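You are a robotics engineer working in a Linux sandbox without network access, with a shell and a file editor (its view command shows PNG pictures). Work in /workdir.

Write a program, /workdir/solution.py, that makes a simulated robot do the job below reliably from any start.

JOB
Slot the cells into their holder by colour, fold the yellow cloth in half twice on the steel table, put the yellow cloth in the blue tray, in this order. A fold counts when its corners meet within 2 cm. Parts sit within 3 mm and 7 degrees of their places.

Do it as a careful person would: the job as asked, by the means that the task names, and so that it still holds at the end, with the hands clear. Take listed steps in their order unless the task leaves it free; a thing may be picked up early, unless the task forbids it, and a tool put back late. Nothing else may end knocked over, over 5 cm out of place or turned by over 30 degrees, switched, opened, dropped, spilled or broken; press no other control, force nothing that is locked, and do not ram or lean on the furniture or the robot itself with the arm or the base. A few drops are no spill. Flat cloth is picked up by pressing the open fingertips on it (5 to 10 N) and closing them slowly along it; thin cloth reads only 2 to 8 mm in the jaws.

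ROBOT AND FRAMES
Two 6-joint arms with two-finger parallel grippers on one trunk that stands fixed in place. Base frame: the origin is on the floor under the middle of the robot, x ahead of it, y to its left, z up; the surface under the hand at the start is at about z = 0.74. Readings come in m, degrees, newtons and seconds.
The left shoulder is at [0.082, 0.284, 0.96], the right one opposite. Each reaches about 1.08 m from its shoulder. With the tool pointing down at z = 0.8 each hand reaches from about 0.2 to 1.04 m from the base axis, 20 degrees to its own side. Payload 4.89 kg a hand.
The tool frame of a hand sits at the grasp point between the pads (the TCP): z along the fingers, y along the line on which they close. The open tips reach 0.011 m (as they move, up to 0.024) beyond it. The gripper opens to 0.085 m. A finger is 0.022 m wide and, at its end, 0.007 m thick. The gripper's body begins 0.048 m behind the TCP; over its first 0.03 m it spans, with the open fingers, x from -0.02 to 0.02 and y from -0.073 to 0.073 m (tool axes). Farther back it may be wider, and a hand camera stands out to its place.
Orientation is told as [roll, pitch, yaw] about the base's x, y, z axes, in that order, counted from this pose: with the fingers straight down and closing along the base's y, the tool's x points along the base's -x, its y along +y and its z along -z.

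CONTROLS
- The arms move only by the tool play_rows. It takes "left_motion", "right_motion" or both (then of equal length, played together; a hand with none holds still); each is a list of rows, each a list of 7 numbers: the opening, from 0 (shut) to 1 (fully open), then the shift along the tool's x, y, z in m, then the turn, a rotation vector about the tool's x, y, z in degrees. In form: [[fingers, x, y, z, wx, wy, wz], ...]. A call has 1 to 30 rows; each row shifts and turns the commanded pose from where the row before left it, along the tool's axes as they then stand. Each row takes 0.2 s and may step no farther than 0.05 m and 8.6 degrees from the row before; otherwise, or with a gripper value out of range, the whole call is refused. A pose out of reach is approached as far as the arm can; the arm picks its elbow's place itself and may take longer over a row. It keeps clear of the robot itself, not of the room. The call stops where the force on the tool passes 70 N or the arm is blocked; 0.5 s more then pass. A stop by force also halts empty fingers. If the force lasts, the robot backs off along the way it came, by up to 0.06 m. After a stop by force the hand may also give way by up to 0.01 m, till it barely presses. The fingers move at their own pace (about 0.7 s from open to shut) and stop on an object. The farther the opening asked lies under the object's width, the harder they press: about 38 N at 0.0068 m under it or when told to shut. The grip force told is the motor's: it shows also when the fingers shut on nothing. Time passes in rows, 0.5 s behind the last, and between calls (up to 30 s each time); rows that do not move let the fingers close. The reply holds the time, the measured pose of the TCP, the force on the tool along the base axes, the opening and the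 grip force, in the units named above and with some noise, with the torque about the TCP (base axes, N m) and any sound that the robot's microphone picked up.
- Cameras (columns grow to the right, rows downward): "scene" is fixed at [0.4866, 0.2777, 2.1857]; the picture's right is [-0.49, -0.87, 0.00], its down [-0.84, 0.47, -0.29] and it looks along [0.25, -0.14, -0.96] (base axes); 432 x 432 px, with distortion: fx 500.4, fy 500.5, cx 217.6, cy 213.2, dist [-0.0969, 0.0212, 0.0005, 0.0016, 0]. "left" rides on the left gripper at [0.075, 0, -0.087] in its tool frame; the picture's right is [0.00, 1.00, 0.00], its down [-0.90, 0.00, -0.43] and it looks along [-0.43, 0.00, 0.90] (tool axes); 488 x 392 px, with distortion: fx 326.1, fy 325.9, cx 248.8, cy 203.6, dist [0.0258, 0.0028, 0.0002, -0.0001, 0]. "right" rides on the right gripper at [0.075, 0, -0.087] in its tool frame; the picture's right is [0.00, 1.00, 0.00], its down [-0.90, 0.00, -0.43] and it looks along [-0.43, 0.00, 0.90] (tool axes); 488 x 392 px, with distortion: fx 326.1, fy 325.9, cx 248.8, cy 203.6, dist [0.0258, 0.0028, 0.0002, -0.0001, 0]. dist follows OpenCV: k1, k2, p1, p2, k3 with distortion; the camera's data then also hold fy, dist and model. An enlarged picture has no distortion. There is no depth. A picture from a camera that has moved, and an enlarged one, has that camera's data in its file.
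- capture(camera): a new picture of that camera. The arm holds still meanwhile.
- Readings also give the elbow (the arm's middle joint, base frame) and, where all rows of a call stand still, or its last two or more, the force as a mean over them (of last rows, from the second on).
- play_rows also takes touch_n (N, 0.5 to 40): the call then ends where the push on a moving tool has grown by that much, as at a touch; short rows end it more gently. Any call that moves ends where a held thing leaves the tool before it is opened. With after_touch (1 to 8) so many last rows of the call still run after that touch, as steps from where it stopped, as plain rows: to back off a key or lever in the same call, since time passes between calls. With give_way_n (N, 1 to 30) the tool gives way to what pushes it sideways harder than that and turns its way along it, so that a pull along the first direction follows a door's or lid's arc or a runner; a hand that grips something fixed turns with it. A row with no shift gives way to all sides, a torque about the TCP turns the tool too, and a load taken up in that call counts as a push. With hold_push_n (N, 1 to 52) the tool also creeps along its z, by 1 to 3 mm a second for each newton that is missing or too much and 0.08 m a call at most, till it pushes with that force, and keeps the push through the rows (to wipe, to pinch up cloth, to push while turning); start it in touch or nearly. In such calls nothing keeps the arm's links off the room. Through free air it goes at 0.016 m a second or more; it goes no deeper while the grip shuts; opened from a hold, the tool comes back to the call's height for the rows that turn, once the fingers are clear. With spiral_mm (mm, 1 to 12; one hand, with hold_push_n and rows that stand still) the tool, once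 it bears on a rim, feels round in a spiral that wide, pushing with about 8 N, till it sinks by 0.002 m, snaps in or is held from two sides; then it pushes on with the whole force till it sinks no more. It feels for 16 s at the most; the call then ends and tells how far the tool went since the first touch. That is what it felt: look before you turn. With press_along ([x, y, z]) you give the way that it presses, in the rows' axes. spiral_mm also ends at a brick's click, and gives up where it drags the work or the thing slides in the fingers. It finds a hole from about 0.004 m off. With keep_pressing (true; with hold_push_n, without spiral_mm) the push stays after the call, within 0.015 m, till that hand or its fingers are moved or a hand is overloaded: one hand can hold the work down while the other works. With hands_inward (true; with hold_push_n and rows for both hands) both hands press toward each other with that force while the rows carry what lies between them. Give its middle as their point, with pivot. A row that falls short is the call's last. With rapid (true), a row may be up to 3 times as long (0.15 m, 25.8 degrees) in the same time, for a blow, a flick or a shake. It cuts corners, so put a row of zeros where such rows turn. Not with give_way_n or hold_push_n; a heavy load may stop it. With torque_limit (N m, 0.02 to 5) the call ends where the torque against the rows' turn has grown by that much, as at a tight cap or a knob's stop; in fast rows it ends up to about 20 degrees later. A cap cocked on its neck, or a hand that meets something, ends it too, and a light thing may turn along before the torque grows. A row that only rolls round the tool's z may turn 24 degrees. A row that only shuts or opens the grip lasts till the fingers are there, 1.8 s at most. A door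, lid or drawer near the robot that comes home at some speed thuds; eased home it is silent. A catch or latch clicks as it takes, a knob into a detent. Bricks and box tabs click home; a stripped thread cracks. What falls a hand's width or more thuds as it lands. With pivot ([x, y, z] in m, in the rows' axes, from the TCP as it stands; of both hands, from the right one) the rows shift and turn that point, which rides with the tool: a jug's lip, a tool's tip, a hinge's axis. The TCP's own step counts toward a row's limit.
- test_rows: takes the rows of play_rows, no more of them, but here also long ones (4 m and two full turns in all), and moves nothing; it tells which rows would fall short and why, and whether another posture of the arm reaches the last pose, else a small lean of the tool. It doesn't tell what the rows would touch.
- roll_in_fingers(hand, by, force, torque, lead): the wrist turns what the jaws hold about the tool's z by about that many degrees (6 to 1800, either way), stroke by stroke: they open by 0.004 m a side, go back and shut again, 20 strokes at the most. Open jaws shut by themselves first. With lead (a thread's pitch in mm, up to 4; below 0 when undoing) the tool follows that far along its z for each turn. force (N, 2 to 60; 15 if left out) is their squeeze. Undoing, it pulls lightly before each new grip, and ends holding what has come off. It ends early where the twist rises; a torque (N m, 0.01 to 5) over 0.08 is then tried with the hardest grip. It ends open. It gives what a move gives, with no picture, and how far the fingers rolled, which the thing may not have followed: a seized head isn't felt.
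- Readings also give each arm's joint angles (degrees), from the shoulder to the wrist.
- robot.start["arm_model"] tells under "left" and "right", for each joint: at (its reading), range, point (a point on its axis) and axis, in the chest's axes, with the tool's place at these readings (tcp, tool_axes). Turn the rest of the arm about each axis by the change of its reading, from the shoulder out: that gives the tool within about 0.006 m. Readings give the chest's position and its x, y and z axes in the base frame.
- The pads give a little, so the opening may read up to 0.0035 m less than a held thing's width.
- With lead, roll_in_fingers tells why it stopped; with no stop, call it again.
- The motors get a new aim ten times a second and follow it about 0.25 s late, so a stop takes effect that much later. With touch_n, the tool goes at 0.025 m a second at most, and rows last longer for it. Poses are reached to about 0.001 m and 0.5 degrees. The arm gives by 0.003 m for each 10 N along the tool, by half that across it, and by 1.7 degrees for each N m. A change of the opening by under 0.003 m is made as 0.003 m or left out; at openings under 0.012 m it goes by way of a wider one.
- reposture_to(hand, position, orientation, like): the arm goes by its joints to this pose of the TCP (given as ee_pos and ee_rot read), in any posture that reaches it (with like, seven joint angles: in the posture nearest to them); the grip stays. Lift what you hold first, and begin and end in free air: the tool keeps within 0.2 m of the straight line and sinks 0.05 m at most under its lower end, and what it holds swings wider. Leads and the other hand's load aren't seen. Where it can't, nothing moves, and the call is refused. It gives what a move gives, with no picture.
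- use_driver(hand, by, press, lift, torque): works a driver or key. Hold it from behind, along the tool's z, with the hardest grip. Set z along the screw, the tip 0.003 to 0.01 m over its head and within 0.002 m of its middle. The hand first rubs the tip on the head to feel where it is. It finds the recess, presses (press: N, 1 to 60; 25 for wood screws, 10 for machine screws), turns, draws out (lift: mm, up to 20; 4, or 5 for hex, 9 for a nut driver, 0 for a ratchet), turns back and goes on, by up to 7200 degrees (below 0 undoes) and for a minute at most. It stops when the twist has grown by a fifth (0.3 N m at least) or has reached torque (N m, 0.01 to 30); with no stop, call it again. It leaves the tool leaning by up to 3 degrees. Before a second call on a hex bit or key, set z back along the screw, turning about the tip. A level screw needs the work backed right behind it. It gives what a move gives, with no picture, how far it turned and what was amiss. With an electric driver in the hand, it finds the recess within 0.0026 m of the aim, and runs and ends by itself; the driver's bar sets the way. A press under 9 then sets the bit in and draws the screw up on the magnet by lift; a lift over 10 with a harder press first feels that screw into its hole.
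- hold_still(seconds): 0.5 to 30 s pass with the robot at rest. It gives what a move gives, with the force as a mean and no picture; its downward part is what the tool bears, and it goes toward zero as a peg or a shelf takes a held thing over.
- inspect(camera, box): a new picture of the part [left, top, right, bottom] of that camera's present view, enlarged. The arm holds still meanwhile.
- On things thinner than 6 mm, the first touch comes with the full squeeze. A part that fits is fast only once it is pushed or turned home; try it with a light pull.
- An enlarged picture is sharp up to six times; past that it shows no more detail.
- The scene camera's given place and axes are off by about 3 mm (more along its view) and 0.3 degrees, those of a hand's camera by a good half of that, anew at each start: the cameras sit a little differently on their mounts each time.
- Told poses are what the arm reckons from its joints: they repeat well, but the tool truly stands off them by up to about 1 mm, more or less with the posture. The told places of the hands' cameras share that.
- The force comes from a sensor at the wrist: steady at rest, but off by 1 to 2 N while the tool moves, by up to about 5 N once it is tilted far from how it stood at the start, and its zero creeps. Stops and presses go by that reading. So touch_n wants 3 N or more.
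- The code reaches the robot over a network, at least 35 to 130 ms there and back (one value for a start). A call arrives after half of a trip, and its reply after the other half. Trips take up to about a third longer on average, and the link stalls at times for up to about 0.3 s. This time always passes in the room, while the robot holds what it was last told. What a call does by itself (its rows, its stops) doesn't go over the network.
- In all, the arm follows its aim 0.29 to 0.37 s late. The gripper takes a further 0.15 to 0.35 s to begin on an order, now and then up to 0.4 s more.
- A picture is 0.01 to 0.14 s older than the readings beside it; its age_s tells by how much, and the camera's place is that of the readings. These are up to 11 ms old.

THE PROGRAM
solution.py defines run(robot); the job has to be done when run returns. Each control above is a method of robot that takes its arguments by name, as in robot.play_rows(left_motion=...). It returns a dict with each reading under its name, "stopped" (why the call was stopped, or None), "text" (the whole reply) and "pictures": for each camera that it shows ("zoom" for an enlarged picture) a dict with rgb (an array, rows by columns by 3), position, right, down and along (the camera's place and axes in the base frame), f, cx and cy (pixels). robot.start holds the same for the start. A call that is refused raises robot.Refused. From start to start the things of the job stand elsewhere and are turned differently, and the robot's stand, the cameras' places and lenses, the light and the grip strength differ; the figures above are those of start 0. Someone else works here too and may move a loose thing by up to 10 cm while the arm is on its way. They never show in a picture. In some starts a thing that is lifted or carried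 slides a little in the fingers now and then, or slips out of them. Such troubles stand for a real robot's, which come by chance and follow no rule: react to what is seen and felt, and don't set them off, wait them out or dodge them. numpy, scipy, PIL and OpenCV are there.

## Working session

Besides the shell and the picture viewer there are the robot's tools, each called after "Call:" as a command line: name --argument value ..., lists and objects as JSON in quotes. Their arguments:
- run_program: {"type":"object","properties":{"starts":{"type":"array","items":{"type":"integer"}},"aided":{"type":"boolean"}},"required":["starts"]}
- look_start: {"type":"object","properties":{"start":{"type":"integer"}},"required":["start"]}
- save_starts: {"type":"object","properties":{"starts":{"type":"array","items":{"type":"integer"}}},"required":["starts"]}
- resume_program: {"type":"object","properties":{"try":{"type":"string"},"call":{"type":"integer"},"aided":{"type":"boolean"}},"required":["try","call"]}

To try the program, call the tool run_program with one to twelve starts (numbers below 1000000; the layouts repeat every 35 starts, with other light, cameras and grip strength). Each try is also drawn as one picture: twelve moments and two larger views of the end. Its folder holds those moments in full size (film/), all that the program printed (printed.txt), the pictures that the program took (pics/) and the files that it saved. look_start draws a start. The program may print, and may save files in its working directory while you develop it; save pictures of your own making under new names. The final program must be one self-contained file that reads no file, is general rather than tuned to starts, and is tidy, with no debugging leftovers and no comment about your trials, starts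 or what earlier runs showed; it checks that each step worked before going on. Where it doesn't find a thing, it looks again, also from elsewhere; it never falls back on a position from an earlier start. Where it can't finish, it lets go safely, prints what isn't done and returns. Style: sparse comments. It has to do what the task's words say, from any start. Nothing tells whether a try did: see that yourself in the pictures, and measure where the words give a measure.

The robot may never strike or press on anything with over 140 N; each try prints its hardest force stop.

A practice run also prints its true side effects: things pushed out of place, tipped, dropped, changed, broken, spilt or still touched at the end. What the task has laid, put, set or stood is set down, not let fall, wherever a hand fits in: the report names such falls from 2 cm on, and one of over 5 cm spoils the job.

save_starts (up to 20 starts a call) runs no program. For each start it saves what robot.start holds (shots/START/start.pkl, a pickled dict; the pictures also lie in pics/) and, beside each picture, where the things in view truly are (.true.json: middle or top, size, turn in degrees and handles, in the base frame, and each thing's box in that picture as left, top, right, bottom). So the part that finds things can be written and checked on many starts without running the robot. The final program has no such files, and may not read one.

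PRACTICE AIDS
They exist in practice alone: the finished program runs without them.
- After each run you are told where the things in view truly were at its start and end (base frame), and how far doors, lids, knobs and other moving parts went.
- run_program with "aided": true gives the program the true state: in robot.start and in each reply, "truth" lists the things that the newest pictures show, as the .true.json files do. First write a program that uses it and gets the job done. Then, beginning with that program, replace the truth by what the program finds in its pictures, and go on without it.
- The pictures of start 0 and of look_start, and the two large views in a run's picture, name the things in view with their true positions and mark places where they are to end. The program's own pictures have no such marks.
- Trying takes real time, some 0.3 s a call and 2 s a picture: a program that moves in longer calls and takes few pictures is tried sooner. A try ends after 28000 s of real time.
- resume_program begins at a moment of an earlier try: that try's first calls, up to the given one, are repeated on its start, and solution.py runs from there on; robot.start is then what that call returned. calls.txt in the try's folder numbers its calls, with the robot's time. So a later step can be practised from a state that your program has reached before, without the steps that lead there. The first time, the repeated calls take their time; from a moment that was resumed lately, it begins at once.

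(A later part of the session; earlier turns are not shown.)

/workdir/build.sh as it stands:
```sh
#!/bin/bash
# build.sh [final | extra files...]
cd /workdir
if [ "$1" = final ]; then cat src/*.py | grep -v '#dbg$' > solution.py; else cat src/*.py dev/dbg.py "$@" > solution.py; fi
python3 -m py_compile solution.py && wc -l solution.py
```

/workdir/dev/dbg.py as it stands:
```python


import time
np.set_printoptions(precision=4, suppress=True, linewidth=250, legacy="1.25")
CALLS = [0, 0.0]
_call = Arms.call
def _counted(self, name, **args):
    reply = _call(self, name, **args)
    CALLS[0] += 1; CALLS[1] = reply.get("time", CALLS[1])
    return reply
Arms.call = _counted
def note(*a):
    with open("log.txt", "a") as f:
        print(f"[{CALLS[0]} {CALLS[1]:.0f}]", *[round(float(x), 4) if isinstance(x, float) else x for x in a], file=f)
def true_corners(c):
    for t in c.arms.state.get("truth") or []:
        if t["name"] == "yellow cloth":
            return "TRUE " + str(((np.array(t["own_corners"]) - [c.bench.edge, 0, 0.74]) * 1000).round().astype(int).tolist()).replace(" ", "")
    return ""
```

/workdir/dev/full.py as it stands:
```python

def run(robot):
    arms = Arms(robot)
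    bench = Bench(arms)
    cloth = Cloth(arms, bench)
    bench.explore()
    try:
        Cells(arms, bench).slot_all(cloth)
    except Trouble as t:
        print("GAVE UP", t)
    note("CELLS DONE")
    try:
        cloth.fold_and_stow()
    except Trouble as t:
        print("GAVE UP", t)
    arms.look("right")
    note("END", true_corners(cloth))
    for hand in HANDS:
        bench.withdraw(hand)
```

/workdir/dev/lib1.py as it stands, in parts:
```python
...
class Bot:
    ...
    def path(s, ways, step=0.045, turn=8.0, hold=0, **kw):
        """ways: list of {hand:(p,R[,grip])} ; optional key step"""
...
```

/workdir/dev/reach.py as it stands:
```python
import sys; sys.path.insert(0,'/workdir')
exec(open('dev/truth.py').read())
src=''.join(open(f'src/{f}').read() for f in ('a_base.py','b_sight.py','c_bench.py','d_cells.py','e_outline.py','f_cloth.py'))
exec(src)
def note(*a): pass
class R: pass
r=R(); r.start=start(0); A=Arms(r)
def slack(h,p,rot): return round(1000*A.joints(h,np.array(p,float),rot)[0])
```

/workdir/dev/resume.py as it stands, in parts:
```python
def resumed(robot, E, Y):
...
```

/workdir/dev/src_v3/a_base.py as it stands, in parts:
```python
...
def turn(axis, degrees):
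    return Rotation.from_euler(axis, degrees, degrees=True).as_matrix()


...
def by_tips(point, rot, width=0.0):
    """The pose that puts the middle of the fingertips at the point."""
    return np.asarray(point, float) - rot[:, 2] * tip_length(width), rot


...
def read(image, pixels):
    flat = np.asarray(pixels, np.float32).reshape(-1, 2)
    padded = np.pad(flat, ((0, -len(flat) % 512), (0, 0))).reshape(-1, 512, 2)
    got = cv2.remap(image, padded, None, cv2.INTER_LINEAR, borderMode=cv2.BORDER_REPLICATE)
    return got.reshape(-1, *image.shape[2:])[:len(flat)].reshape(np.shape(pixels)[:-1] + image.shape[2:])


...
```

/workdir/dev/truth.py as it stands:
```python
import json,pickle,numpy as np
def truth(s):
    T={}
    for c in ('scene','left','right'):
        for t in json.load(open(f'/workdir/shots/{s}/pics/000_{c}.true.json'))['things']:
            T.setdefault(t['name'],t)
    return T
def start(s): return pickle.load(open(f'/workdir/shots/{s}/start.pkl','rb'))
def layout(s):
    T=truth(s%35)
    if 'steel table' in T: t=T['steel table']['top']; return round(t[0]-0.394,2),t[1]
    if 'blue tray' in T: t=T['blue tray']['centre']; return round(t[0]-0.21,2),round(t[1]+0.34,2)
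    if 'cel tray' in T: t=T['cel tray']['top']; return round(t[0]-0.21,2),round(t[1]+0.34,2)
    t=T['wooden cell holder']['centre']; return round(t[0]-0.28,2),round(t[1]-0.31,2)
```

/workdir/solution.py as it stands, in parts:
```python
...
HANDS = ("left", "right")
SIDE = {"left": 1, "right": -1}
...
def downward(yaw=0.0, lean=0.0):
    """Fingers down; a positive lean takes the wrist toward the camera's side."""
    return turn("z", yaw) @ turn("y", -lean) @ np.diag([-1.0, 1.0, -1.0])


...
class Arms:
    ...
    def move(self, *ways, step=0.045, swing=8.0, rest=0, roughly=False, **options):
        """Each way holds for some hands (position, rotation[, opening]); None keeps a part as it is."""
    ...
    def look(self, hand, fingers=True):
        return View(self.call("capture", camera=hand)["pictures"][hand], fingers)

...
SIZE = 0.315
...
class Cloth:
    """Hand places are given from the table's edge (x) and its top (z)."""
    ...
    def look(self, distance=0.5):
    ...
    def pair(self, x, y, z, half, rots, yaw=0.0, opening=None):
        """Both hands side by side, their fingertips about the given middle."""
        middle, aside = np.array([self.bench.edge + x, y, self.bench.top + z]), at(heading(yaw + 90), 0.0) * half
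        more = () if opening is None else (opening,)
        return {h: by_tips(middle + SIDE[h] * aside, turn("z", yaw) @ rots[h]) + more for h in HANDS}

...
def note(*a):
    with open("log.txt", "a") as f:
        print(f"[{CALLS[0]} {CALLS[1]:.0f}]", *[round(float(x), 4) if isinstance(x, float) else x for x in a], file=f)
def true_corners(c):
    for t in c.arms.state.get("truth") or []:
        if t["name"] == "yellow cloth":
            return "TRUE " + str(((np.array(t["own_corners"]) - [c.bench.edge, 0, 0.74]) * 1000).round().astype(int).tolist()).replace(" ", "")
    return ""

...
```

```bash
cd /workdir && ls dev; cat dev/redo.py; tail -30 runs/049_*/solution.py; sed -n 236,250p runs/050_start30/calls.txt
```

```text
aims.py
apart.py
at.py
ball.py
bf.py
bias.py
choice.py
clothonly.py
d1.py
data.py
dbg.py
e1.py
e10.py
e11.py
e12.py
e13.py
e14.py
e15.py
e2.py
e3.py
e4.py
e5.py
e6.py
e7.py
e8.py
e9.py
e_outline_v1.py
ed.py
f_cloth_v1.py
f_cloth_v2.py
feas.py
fills.py
final_v1.py
first.py
folds.py
full.py
grips.py
ins.py
judge.py
kin.py
knock.py
late.py
layers.py
lib0.py
lib1.py
lint.py
log.sh
looks.py
mont.py
pinches.py
pre.py
pre2.py
reach.py
rect.py
redo.py
resume.py
src_v2
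src_v3
states.pkl
states.py
stows.py
strip.py
strip2.pkl
strip2.py
sumup.py
t1.py
tail.py
truth.py
v.sh
x1.py
x2.py
x3.py
x4.py
x5.py
x6.py

_stow = Cloth.stow
def _stow2(self, outline):
    if np.abs(outline.middle - self.bench.tray[0]).max() < 0.11 and not hasattr(self, "redone"):
        self.redone = True; self.folds = 0
        note("UNTIDY", "forced")
        return False
    return _stow(self, outline)
Cloth.stow = _stow2
def run(robot):
    arms, bench = resumed(robot, 0.63, -0.16)
    c = Cloth(arms, bench)
    arms.opening = {h: PINCH for h in HANDS}
    def T():
        arms.look("left")
        return np.array(eval(true_corners(c)[5:]), float)
    def tq(): return np.array([[arms.force(h)[2], arms.state[h + "_ft_torque"][1], arms.state[h + "_ee_rot"][1]] for h in HANDS])
    for width, push, pre, tilt in VARIANTS:
        P = T() / 1000 + [bench.edge, 0, 0]
        way = unit(P[0, :2] - P[1, :2]); ahead = -across(way)
        spots = {'left': (P[0, :2] + 0.154 * ahead - 0.014 * way, bearing(ahead) - 90), 'right': (P[1, :2] + 0.154 * ahead + 0.014 * way, bearing(ahead) + 90)}
        def over(z, *o): return {h: by_tips(at(xy, bench.top + z), turn("y", tilt) @ downward(yaw)) + o for h, (xy, yaw) in spots.items()}
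        arms.move(over(0.03, width), rest=3); free = tq()
        arms.move(over(0.002), step=0.005, touch_n=6)
        A = T()
        if pre:
            arms.move({**{h: (None, None) for h in HANDS}, "rows": pre}, hold_push_n=push)
        pressed = tq() - free
        rows = [[f * width / OPEN] + [0.0] * 6 for f in (1, *np.linspace(1, 0, 8), 0, 0)]
        arms.call("play_rows", **{h + "_motion": rows for h in spots}, hold_push_n=push)
        arms.opening.update({h: 0.0 for h in spots}); B = T(); w = [arms.width(h) for h in HANDS]
        arms.move({**over(0.008), "step": 0.003}, over(0.04), step=0.015); C = T()
        arms.move(over(0.001), step=0.01)
        rows = [[f * (width + 0.004) / OPEN] + [0.0] * 6 for f in (0, 0, *np.linspace(0, 1, 8), 1, 1)]
        arms.call("play_rows", **{h + "_motion": rows for h in spots}, hold_push_n=push)
        arms.opening.update({h: width + 0.004 for h in spots})
        arms.move(over(0.075), step=0.015); D = T()
        note((width, push, pre, tilt), "pressed", pressed.round(2).tolist(), "shut", (B - A)[[0, 3, 1, 2], 0], w, "lift", (C - A)[[0, 3, 1, 2], 0], "back", (D - A)[[0, 3, 1, 2], 0])
VARIANTS = [(0.045, 7, 0, 0), (0.045, 7, 5, 0), (0.045, 10, 5, 0), (0.045, 7, 5, 0.5), (0.045, 7, 5, -0.5), (0.035, 7, 5, 0), (0.045, 7, 0, 0), (0.045, 7, 5, 0)]
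236 424.6 s play_rows
237 424.7 s capture
238 428.6 s play_rows
239 428.7 s capture
240 432.5 s play_rows
241 437.9 s play_rows
242 439.9 s play_rows
243 443.2 s play_rows
244 446.9 s play_rows
245 451.8 s play_rows
246 454.9 s play_rows
247 458.1 s play_rows
248 458.2 s capture
249 460.9 s play_rows
250 463.8 s play_rows
```

```bash
cd /workdir && cat dev/resume.py; cat > dev/x7.py <<'EOF'
def run(robot):
    arms, bench = resumed(robot, 0.5702, 0.0)
    c = Cloth(arms, bench)
    arms.opening = {h: 0.0 for h in HANDS}
    y = 0.0
    def T(tag):
        for h in HANDS: arms.look(h)
        note(tag, true_corners(c))
    rots, half = {h: downward(-90 * SIDE[h]) for h in HANDS}, SIZE / 2 - 0.012
    arms.move(*[c.pair(x, y, z, half, rots) for x, z in ((-0.03, 0.1), (0.09, 0.04), (0.18, 0.008))], step=0.025)
    T("down")
    arms.move({**{h: (None, None, 0.021) for h in HANDS}, "rows": 3})
    T("open")
    arms.move({**c.pair(0.18, y, 0.11, half, rots), "step": 0.03})
    T("up")
    arms.move(c.pair(0.15, y, 0.25, 0.2, rots), roughly=True)
    c.middle = np.array([bench.edge + 0.11, y]); c.look()
EOF
./build.sh dev/full.py dev/resume.py dev/x7.py; cp dev/full.py solution.py
```

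```text
def resumed(robot, E, Y):
    st = dict(robot.start); st["arm_model"] = {'left': {'point': [[0.06, 0.42, 0.0]]}, 'right': {'point': [[0.06, -0.42, 0.0]]}}
    pics = {}
    for h in HANDS:
        rep = robot.capture(camera=h); pics[h] = rep["pictures"][h]; st.update(rep)
    st["pictures"] = pics
    robot.start = st
    arms = Arms(robot); bench = Bench(arms)
    for h in HANDS:
        if st[h + "_gripper_force"] > 10: arms.opening[h] = 0.0
    bench.top, bench.edge = 0.7394, E - 0.010
    bench.tray = np.array([E + 0.207, Y - 0.34]), 0.0
    bench.holder = np.array([E + 0.279, Y + 0.31, 0.7654]), 0.0
    return arms, bench
def truth_of(arms, name="yellow cloth"):
    return next((t for t in arms.state.get("truth") or [] if t["name"] == name), None)
1652 solution.py
```

```bash
cd /workdir && cat dev/full.py; sed -i 's/resumed(robot, 0.5702, 0.0)/resumed(robot, 0.5802, -0.01)/' dev/x7.py; ./build.sh dev/resume.py dev/x7.py
```

```text
def run(robot):
    arms = Arms(robot)
    bench = Bench(arms)
    cloth = Cloth(arms, bench)
    bench.explore()
    try:
        Cells(arms, bench).slot_all(cloth)
    except Trouble as t:
        print("GAVE UP", t)
    note("CELLS DONE")
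    try:
        cloth.fold_and_stow()
    except Trouble as t:
        print("GAVE UP", t)
    arms.look("right")
    note("END", true_corners(cloth))
    for hand in HANDS:
        bench.withdraw(hand)
1633 solution.py
```

Call:
resume_program --try "050_start30" --call 243 --aided true

```text
start 30: the program ran to its end; ended at 461 s after 15 calls; force stops 0; side effects: none; picture: runs/051_start30/film.png
truly, at the start (base frame, m): red reference cell middle [0.795, 0.471, 0.764], turned -98.0 degrees; orange reference cell middle [0.72, 0.402, 0.764], turned -87.0 degrees; yellow reference cell middle [0.715, 0.219, 0.764], turned 64.0 degrees; green reference cell middle [0.782, 0.41, 0.764], turned -73.0 degrees; blue reference cell middle [0.672, 0.116, 0.764], turned 22.0 degrees; purple reference cell middle [0.643, 0.262, 0.764], turned 134.0 degrees; pink reference cell middle [0.682, 0.189, 0.764], turned -79.0 degrees; white reference cell middle [0.639, 0.427, 0.764], turned 79.0 degrees; grey reference cell middle [0.701, 0.273, 0.764], turned 78.0 degrees; black reference cell middle [0.78, 0.294, 0.764], turned 90.0 degrees; yellow cloth middle [0.734, 0.006, 0.756], its own corners [[0.748, 0.035, 0.741], [0.796, -0.049, 0.741], [0.747, -0.101, 0.741], [0.6, 0.092, 0.741]], 32% lying open; steel table top [0.974, -0.01, 0.74], turned -90.0 degrees; cel tray top [0.79, -0.35, 0.744], turned -90.0 degrees; wooden cell holder middle [0.86, 0.3, 0.753], turned -90.0 degrees
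truly, at the end (base frame, m): red reference cell middle [0.884, 0.379, 0.772], turned -90.0 degrees; orange reference cell middle [0.884, 0.338, 0.772], turned -90.0 degrees; yellow reference cell middle [0.884, 0.298, 0.772], turned -90.0 degrees; green reference cell middle [0.884, 0.258, 0.772], turned -90.0 degrees; blue reference cell middle [0.885, 0.218, 0.772], turned -90.0 degrees; purple reference cell middle [0.842, 0.378, 0.772], turned -90.0 degrees; pink reference cell middle [0.842, 0.338, 0.772], turned -90.0 degrees; white reference cell middle [0.842, 0.299, 0.772], turned -90.0 degrees; grey reference cell middle [0.842, 0.258, 0.772], turned -90.0 degrees; black reference cell middle [0.842, 0.218, 0.772], turned -90.0 degrees; yellow cloth middle [0.689, -0.001, 0.743], its own corners [[0.61, 0.16, 0.741], [0.608, -0.156, 0.741], [0.619, -0.157, 0.741], [0.631, 0.159, 0.741]], 52% lying open; steel table top [0.974, -0.01, 0.74], turned -90.0 degrees; cel tray top [0.79, -0.35, 0.744], turned -90.0 degrees
```

```bash
cd /workdir && cat runs/051_start30/log.txt; cat > dev/sheet.py <<'EOF'
import sys,glob,os,cv2,numpy as np
fs=sorted(glob.glob(f'/workdir/runs/{sys.argv[1]}/pics/*.png'),key=lambda f:int(os.path.basename(f).split('_')[0]))
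fs=fs[int(sys.argv[2]):] if len(sys.argv)>2 else fs
ims=[]
for f in fs[:16]:
    im=cv2.resize(cv2.imread(f),(465,374)); cv2.putText(im,os.path.basename(f),(3,13),0,0.45,(0,255,0),1); ims.append(im)
while len(ims)%4: ims.append(0*ims[0])
cv2.imwrite('/workdir/view/a.png',np.vstack([np.hstack(ims[i:i+4]) for i in range(0,len(ims),4)]))
EOF
python3 dev/sheet.py 051_start30 -9
```

```text
[3 447] down TRUE [[40,160,1],[38,-157,1],[50,-158,1],[62,160,1]]
[6 451] open TRUE [[40,160,1],[38,-156,1],[49,-157,1],[61,159,1]]
[9 452] up TRUE [[40,160,1],[38,-156,1],[49,-157,1],[61,159,1]]
[13 461] look [0.1151 0.001 ] [0.1592 0.3178] -0.6635 0.9636 TRUE [[40,160,1],[38,-156,1],[49,-157,1],[61,159,1]]
```

View /workdir/view/a.png

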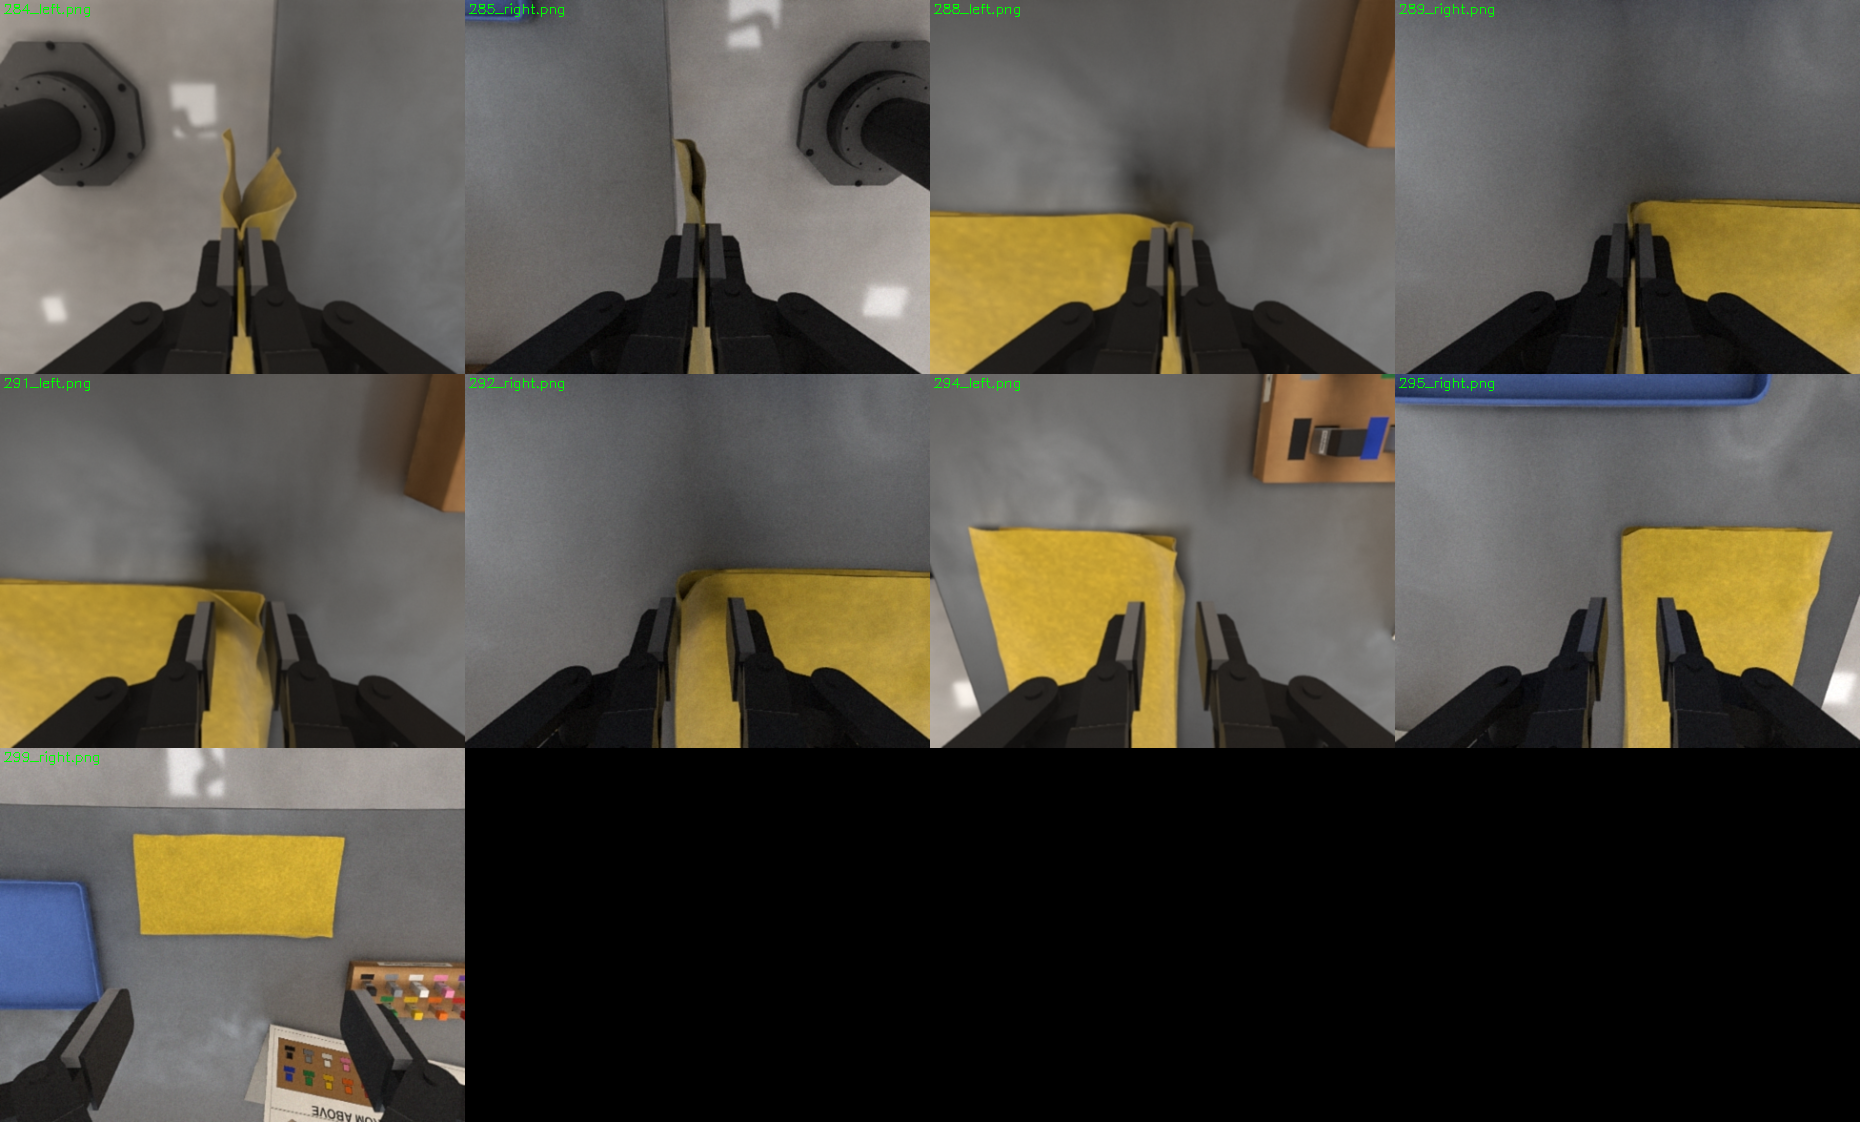

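```bash
cd /workdir && cat > dev/x7.py <<'EOF'
def run(robot):
    arms, bench = resumed(robot, 0.5802, -0.01)
    c = Cloth(arms, bench)
    arms.opening = {h: 0.0 for h in HANDS}
    y = 0.0
    def T(tag):
        for h in HANDS: arms.look(h)
        note(tag, true_corners(c))
    rots, half = {h: downward(-90 * SIDE[h]) for h in HANDS}, SIZE / 2 - 0.012
    T("hang")
    arms.move(*[c.pair(x, y, z, half, rots) for x, z in ((-0.03, 0.1), (0.09, 0.04), (0.18, 0.03))], step=0.025)
    T("0.18")
    arms.move(*[c.pair(x, y, z, half, rots) for x, z in ((0.22, 0.025), (0.24, 0.008))], step=0.025)
    T("down")
    arms.move({**{h: (None, None, 0.021) for h in HANDS}, "rows": 3})
    arms.move({**c.pair(0.24, y, 0.11, half, rots), "step": 0.03})
    T("up")
    arms.move(c.pair(0.15, y, 0.25, 0.2, rots), roughly=True)
    c.middle = np.array([bench.edge + 0.17, y]); c.look()
EOF
./build.sh dev/resume.py dev/x7.py
```

```text
1635 solution.py
```

Call:
resume_program --try "050_start30" --call 243 --aided true

```text
start 30: the program ran to its end; ended at 463 s after 18 calls; force stops 0; side effects: none; picture: runs/052_start30/film.png
truly, at the start (base frame, m): red reference cell middle [0.795, 0.471, 0.764], turned -98.0 degrees; orange reference cell middle [0.72, 0.402, 0.764], turned -87.0 degrees; yellow reference cell middle [0.715, 0.219, 0.764], turned 64.0 degrees; green reference cell middle [0.782, 0.41, 0.764], turned -73.0 degrees; blue reference cell middle [0.672, 0.116, 0.764], turned 22.0 degrees; purple reference cell middle [0.643, 0.262, 0.764], turned 134.0 degrees; pink reference cell middle [0.682, 0.189, 0.764], turned -79.0 degrees; white reference cell middle [0.639, 0.427, 0.764], turned 79.0 degrees; grey reference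 cell middle [0.701, 0.273, 0.764], turned 78.0 degrees; black reference cell middle [0.78, 0.294, 0.764], turned 90.0 degrees; yellow cloth middle [0.734, 0.006, 0.756], its own corners [[0.748, 0.035, 0.741], [0.796, -0.049, 0.741], [0.747, -0.101, 0.741], [0.6, 0.092, 0.741]], 32% lying open; steel table top [0.974, -0.01, 0.74], turned -90.0 degrees; cel tray top [0.79, -0.35, 0.744], turned -90.0 degrees; wooden cell holder middle [0.86, 0.3, 0.753], turned -90.0 degrees
truly, at the end (base frame, m): red reference cell middle [0.884, 0.379, 0.772], turned -90.0 degrees; orange reference cell middle [0.884, 0.338, 0.772], turned -90.0 degrees; yellow reference cell middle [0.884, 0.298, 0.772], turned -90.0 degrees; green reference cell middle [0.884, 0.258, 0.772], turned -90.0 degrees; blue reference cell middle [0.885, 0.218, 0.772], turned -90.0 degrees; purple reference cell middle [0.842, 0.378, 0.772], turned -90.0 degrees; pink reference cell middle [0.842, 0.338, 0.772], turned -90.0 degrees; white reference cell middle [0.842, 0.299, 0.772], turned -90.0 degrees; grey reference cell middle [0.842, 0.258, 0.772], turned -90.0 degrees; black reference cell middle [0.842, 0.218, 0.772], turned -90.0 degrees; yellow cloth middle [0.751, -0.001, 0.743], its own corners [[0.672, 0.159, 0.741], [0.668, -0.156, 0.741], [0.679, -0.157, 0.741], [0.694, 0.158, 0.741]], 51% lying open; steel table top [0.974, -0.01, 0.74], turned -90.0 degrees; cel tray top [0.79, -0.35, 0.744], turned -90.0 degrees
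```

```bash
cd /workdir && cat runs/052_start30/log.txt; python3 dev/sheet.py 052_start30 -9
```

```text
[2 0] hang TRUE [[-54,161,53],[-29,-152,48],[-28,-155,51],[-22,151,58]]
[5 447] 0.18 TRUE [[49,159,1],[49,-155,1],[60,-156,1],[67,156,1]]
[8 449] down TRUE [[102,159,1],[100,-157,1],[111,-158,1],[124,159,1]]
[12 454] up TRUE [[102,159,1],[98,-156,1],[109,-157,1],[124,158,1]]
[16 463] look [0.1842 0.0007] [0.1608 0.32  ] -1.3219 0.9583 TRUE [[102,159,1],[98,-156,1],[109,-157,1],[124,158,1]]
```

View /workdir/view/a.png

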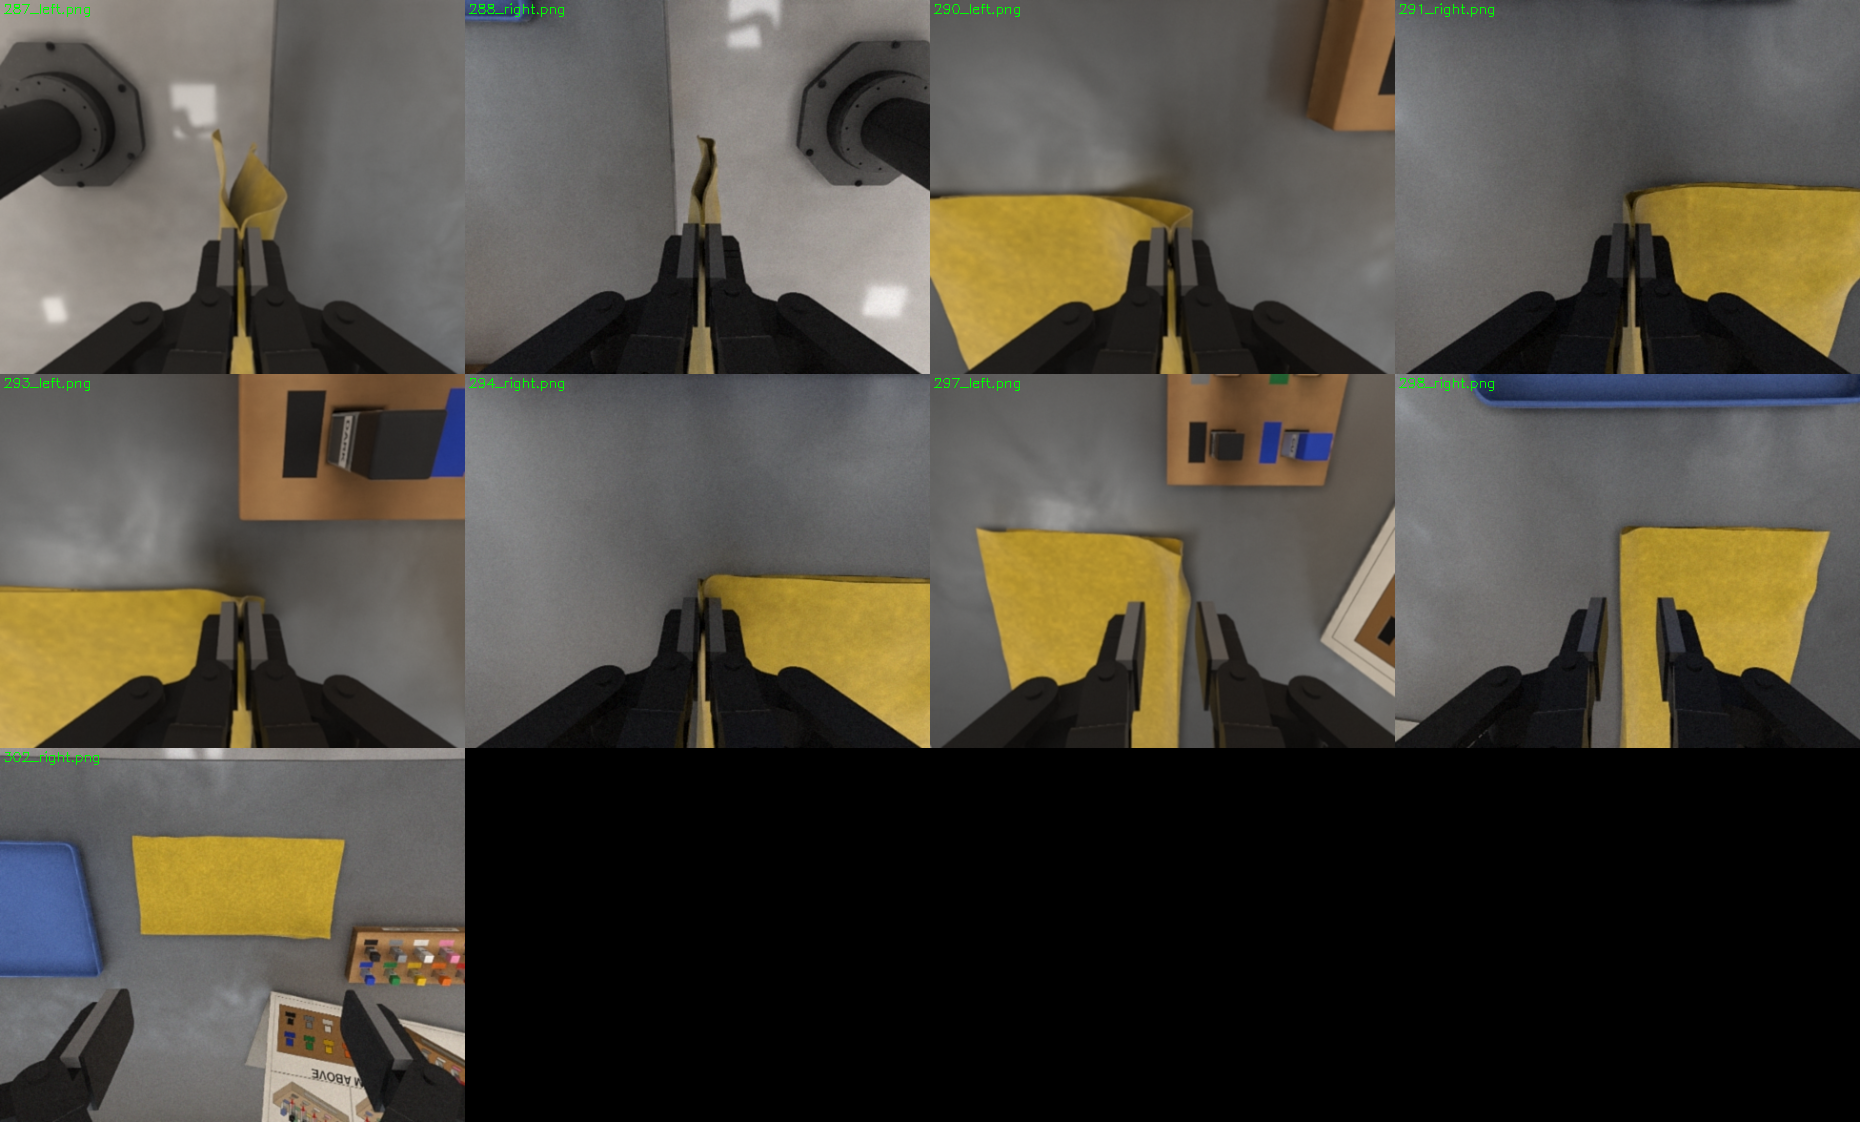

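```bash
cd /workdir && grep -h "^\[.*\] bench" runs/04[2467]_*/log.txt runs/050_*/log.txt | awk '{print $5}' | sort -n | sed -n '1p;$p'; python3 - <<'EOF'
exec(open('dev/reach.py').read())
for edge in(0.55,0.59,0.63):
  for y in(0,-0.13):
    print(edge,y,[[slack(h,*by_tips([edge+0.18,y+SIDE[h]*0.145,0.75],turn('y',l)@downward(-90*SIDE[h]))) for h in HANDS] for l in(0,15,25,35,45)])
EOF
cat > dev/x7.py <<'EOF'
def run(robot):
    arms, bench = resumed(robot, 0.5802, -0.01)
    c = Cloth(arms, bench)
    arms.opening = {h: 0.0 for h in HANDS}
    y = 0.0
    def T(tag):
        for h in HANDS: arms.look(h)
        note(tag, true_corners(c))
    half = SIZE / 2 - 0.012
    def R(l): return {h: turn("y", l) @ downward(-90 * SIDE[h]) for h in HANDS}
    arms.move(*[c.pair(x, y, z, half, R(l)) for x, z, l in ((-0.03, 0.1, 0), (0.09, 0.04, 25))], step=0.025)
    T("0.09")
    arms.move(*[c.pair(x, y, z, half, R(l)) for x, z, l in ((0.18, 0.01, 25),)], step=0.025)
    T("down")
    arms.move({**{h: (None, None, 0.021) for h in HANDS}, "rows": 3})
    arms.move({**c.pair(0.2, y, 0.06, half, R(20)), "step": 0.03}, c.pair(0.18, y, 0.11, half, R(0)))
    T("up")
    arms.move(c.pair(0.15, y, 0.25, 0.2, R(0)), roughly=True)
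    c.middle = np.array([bench.edge + 0.11, y]); c.look()
EOF
./build.sh dev/resume.py dev/x7.py
```

```text
0.566
0.6701
0.55 0 [[203, 203], [133, 133], [85, 85], [39, 39], [-5, -5]]
0.55 -0.13 [[143, 242], [78, 168], [34, 119], [-10, 71], [-52, 26]]
0.59 0 [[165, 165], [95, 95], [47, 47], [1, 1], [-43, -43]]
0.59 -0.13 [[108, 202], [43, 129], [-2, 79], [-46, 31], [-89, -14]]
0.63 0 [[127, 127], [57, 57], [9, 9], [-38, -38], [-82, -82]]
0.63 -0.13 [[73, 162], [7, 89], [-38, 40], [-83, -8], [-126, -54]]
1635 solution.py
```

Call:
resume_program --try "050_start30" --call 243 --aided true

```text
start 30: the program ran to its end; ended at 462 s after 16 calls; force stops 0; side effects: none; picture: runs/053_start30/film.png
truly, at the start (base frame, m): red reference cell middle [0.795, 0.471, 0.764], turned -98.0 degrees; orange reference cell middle [0.72, 0.402, 0.764], turned -87.0 degrees; yellow reference cell middle [0.715, 0.219, 0.764], turned 64.0 degrees; green reference cell middle [0.782, 0.41, 0.764], turned -73.0 degrees; blue reference cell middle [0.672, 0.116, 0.764], turned 22.0 degrees; purple reference cell middle [0.643, 0.262, 0.764], turned 134.0 degrees; pink reference cell middle [0.682, 0.189, 0.764], turned -79.0 degrees; white reference cell middle [0.639, 0.427, 0.764], turned 79.0 degrees; grey reference cell middle [0.701, 0.273, 0.764], turned 78.0 degrees; black reference cell middle [0.78, 0.294, 0.764], turned 90.0 degrees; yellow cloth middle [0.734, 0.006, 0.756], its own corners [[0.748, 0.035, 0.741], [0.796, -0.049, 0.741], [0.747, -0.101, 0.741], [0.6, 0.092, 0.741]], 32% lying open; steel table top [0.974, -0.01, 0.74], turned -90.0 degrees; cel tray top [0.79, -0.35, 0.744], turned -90.0 degrees; wooden cell holder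 middle [0.86, 0.3, 0.753], turned -90.0 degrees
truly, at the end (base frame, m): red reference cell middle [0.884, 0.379, 0.772], turned -90.0 degrees; orange reference cell middle [0.884, 0.338, 0.772], turned -90.0 degrees; yellow reference cell middle [0.884, 0.298, 0.772], turned -90.0 degrees; green reference cell middle [0.884, 0.258, 0.772], turned -90.0 degrees; blue reference cell middle [0.885, 0.218, 0.772], turned -90.0 degrees; purple reference cell middle [0.842, 0.378, 0.772], turned -90.0 degrees; pink reference cell middle [0.842, 0.338, 0.772], turned -90.0 degrees; white reference cell middle [0.842, 0.299, 0.772], turned -90.0 degrees; grey reference cell middle [0.842, 0.258, 0.772], turned -90.0 degrees; black reference cell middle [0.842, 0.218, 0.772], turned -90.0 degrees; yellow cloth middle [0.686, -0.003, 0.742], its own corners [[0.607, 0.157, 0.741], [0.609, -0.158, 0.741], [0.617, -0.159, 0.741], [0.621, 0.153, 0.742]], 50% lying open; steel table top [0.974, -0.01, 0.74], turned -90.0 degrees; cel tray top [0.79, -0.35, 0.744], turned -90.0 degrees
```

```bash
cd /workdir && cat runs/053_start30/log.txt; python3 dev/sheet.py 053_start30 -7
```

```text
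[3 446] 0.09 TRUE [[-18,157,-34],[-6,-157,-30],[-4,-158,-30],[-15,154,-23]]
[6 448] down TRUE [[39,158,1],[39,-157,1],[46,-159,1],[53,155,2]]
[10 454] up TRUE [[37,157,1],[39,-158,1],[47,-159,1],[51,153,2]]
[14 462] look [ 0.1149 -0.0011] [0.1603 0.317 ] -0.3791 0.9579 TRUE [[37,157,1],[39,-158,1],[47,-159,1],[51,153,2]]
```

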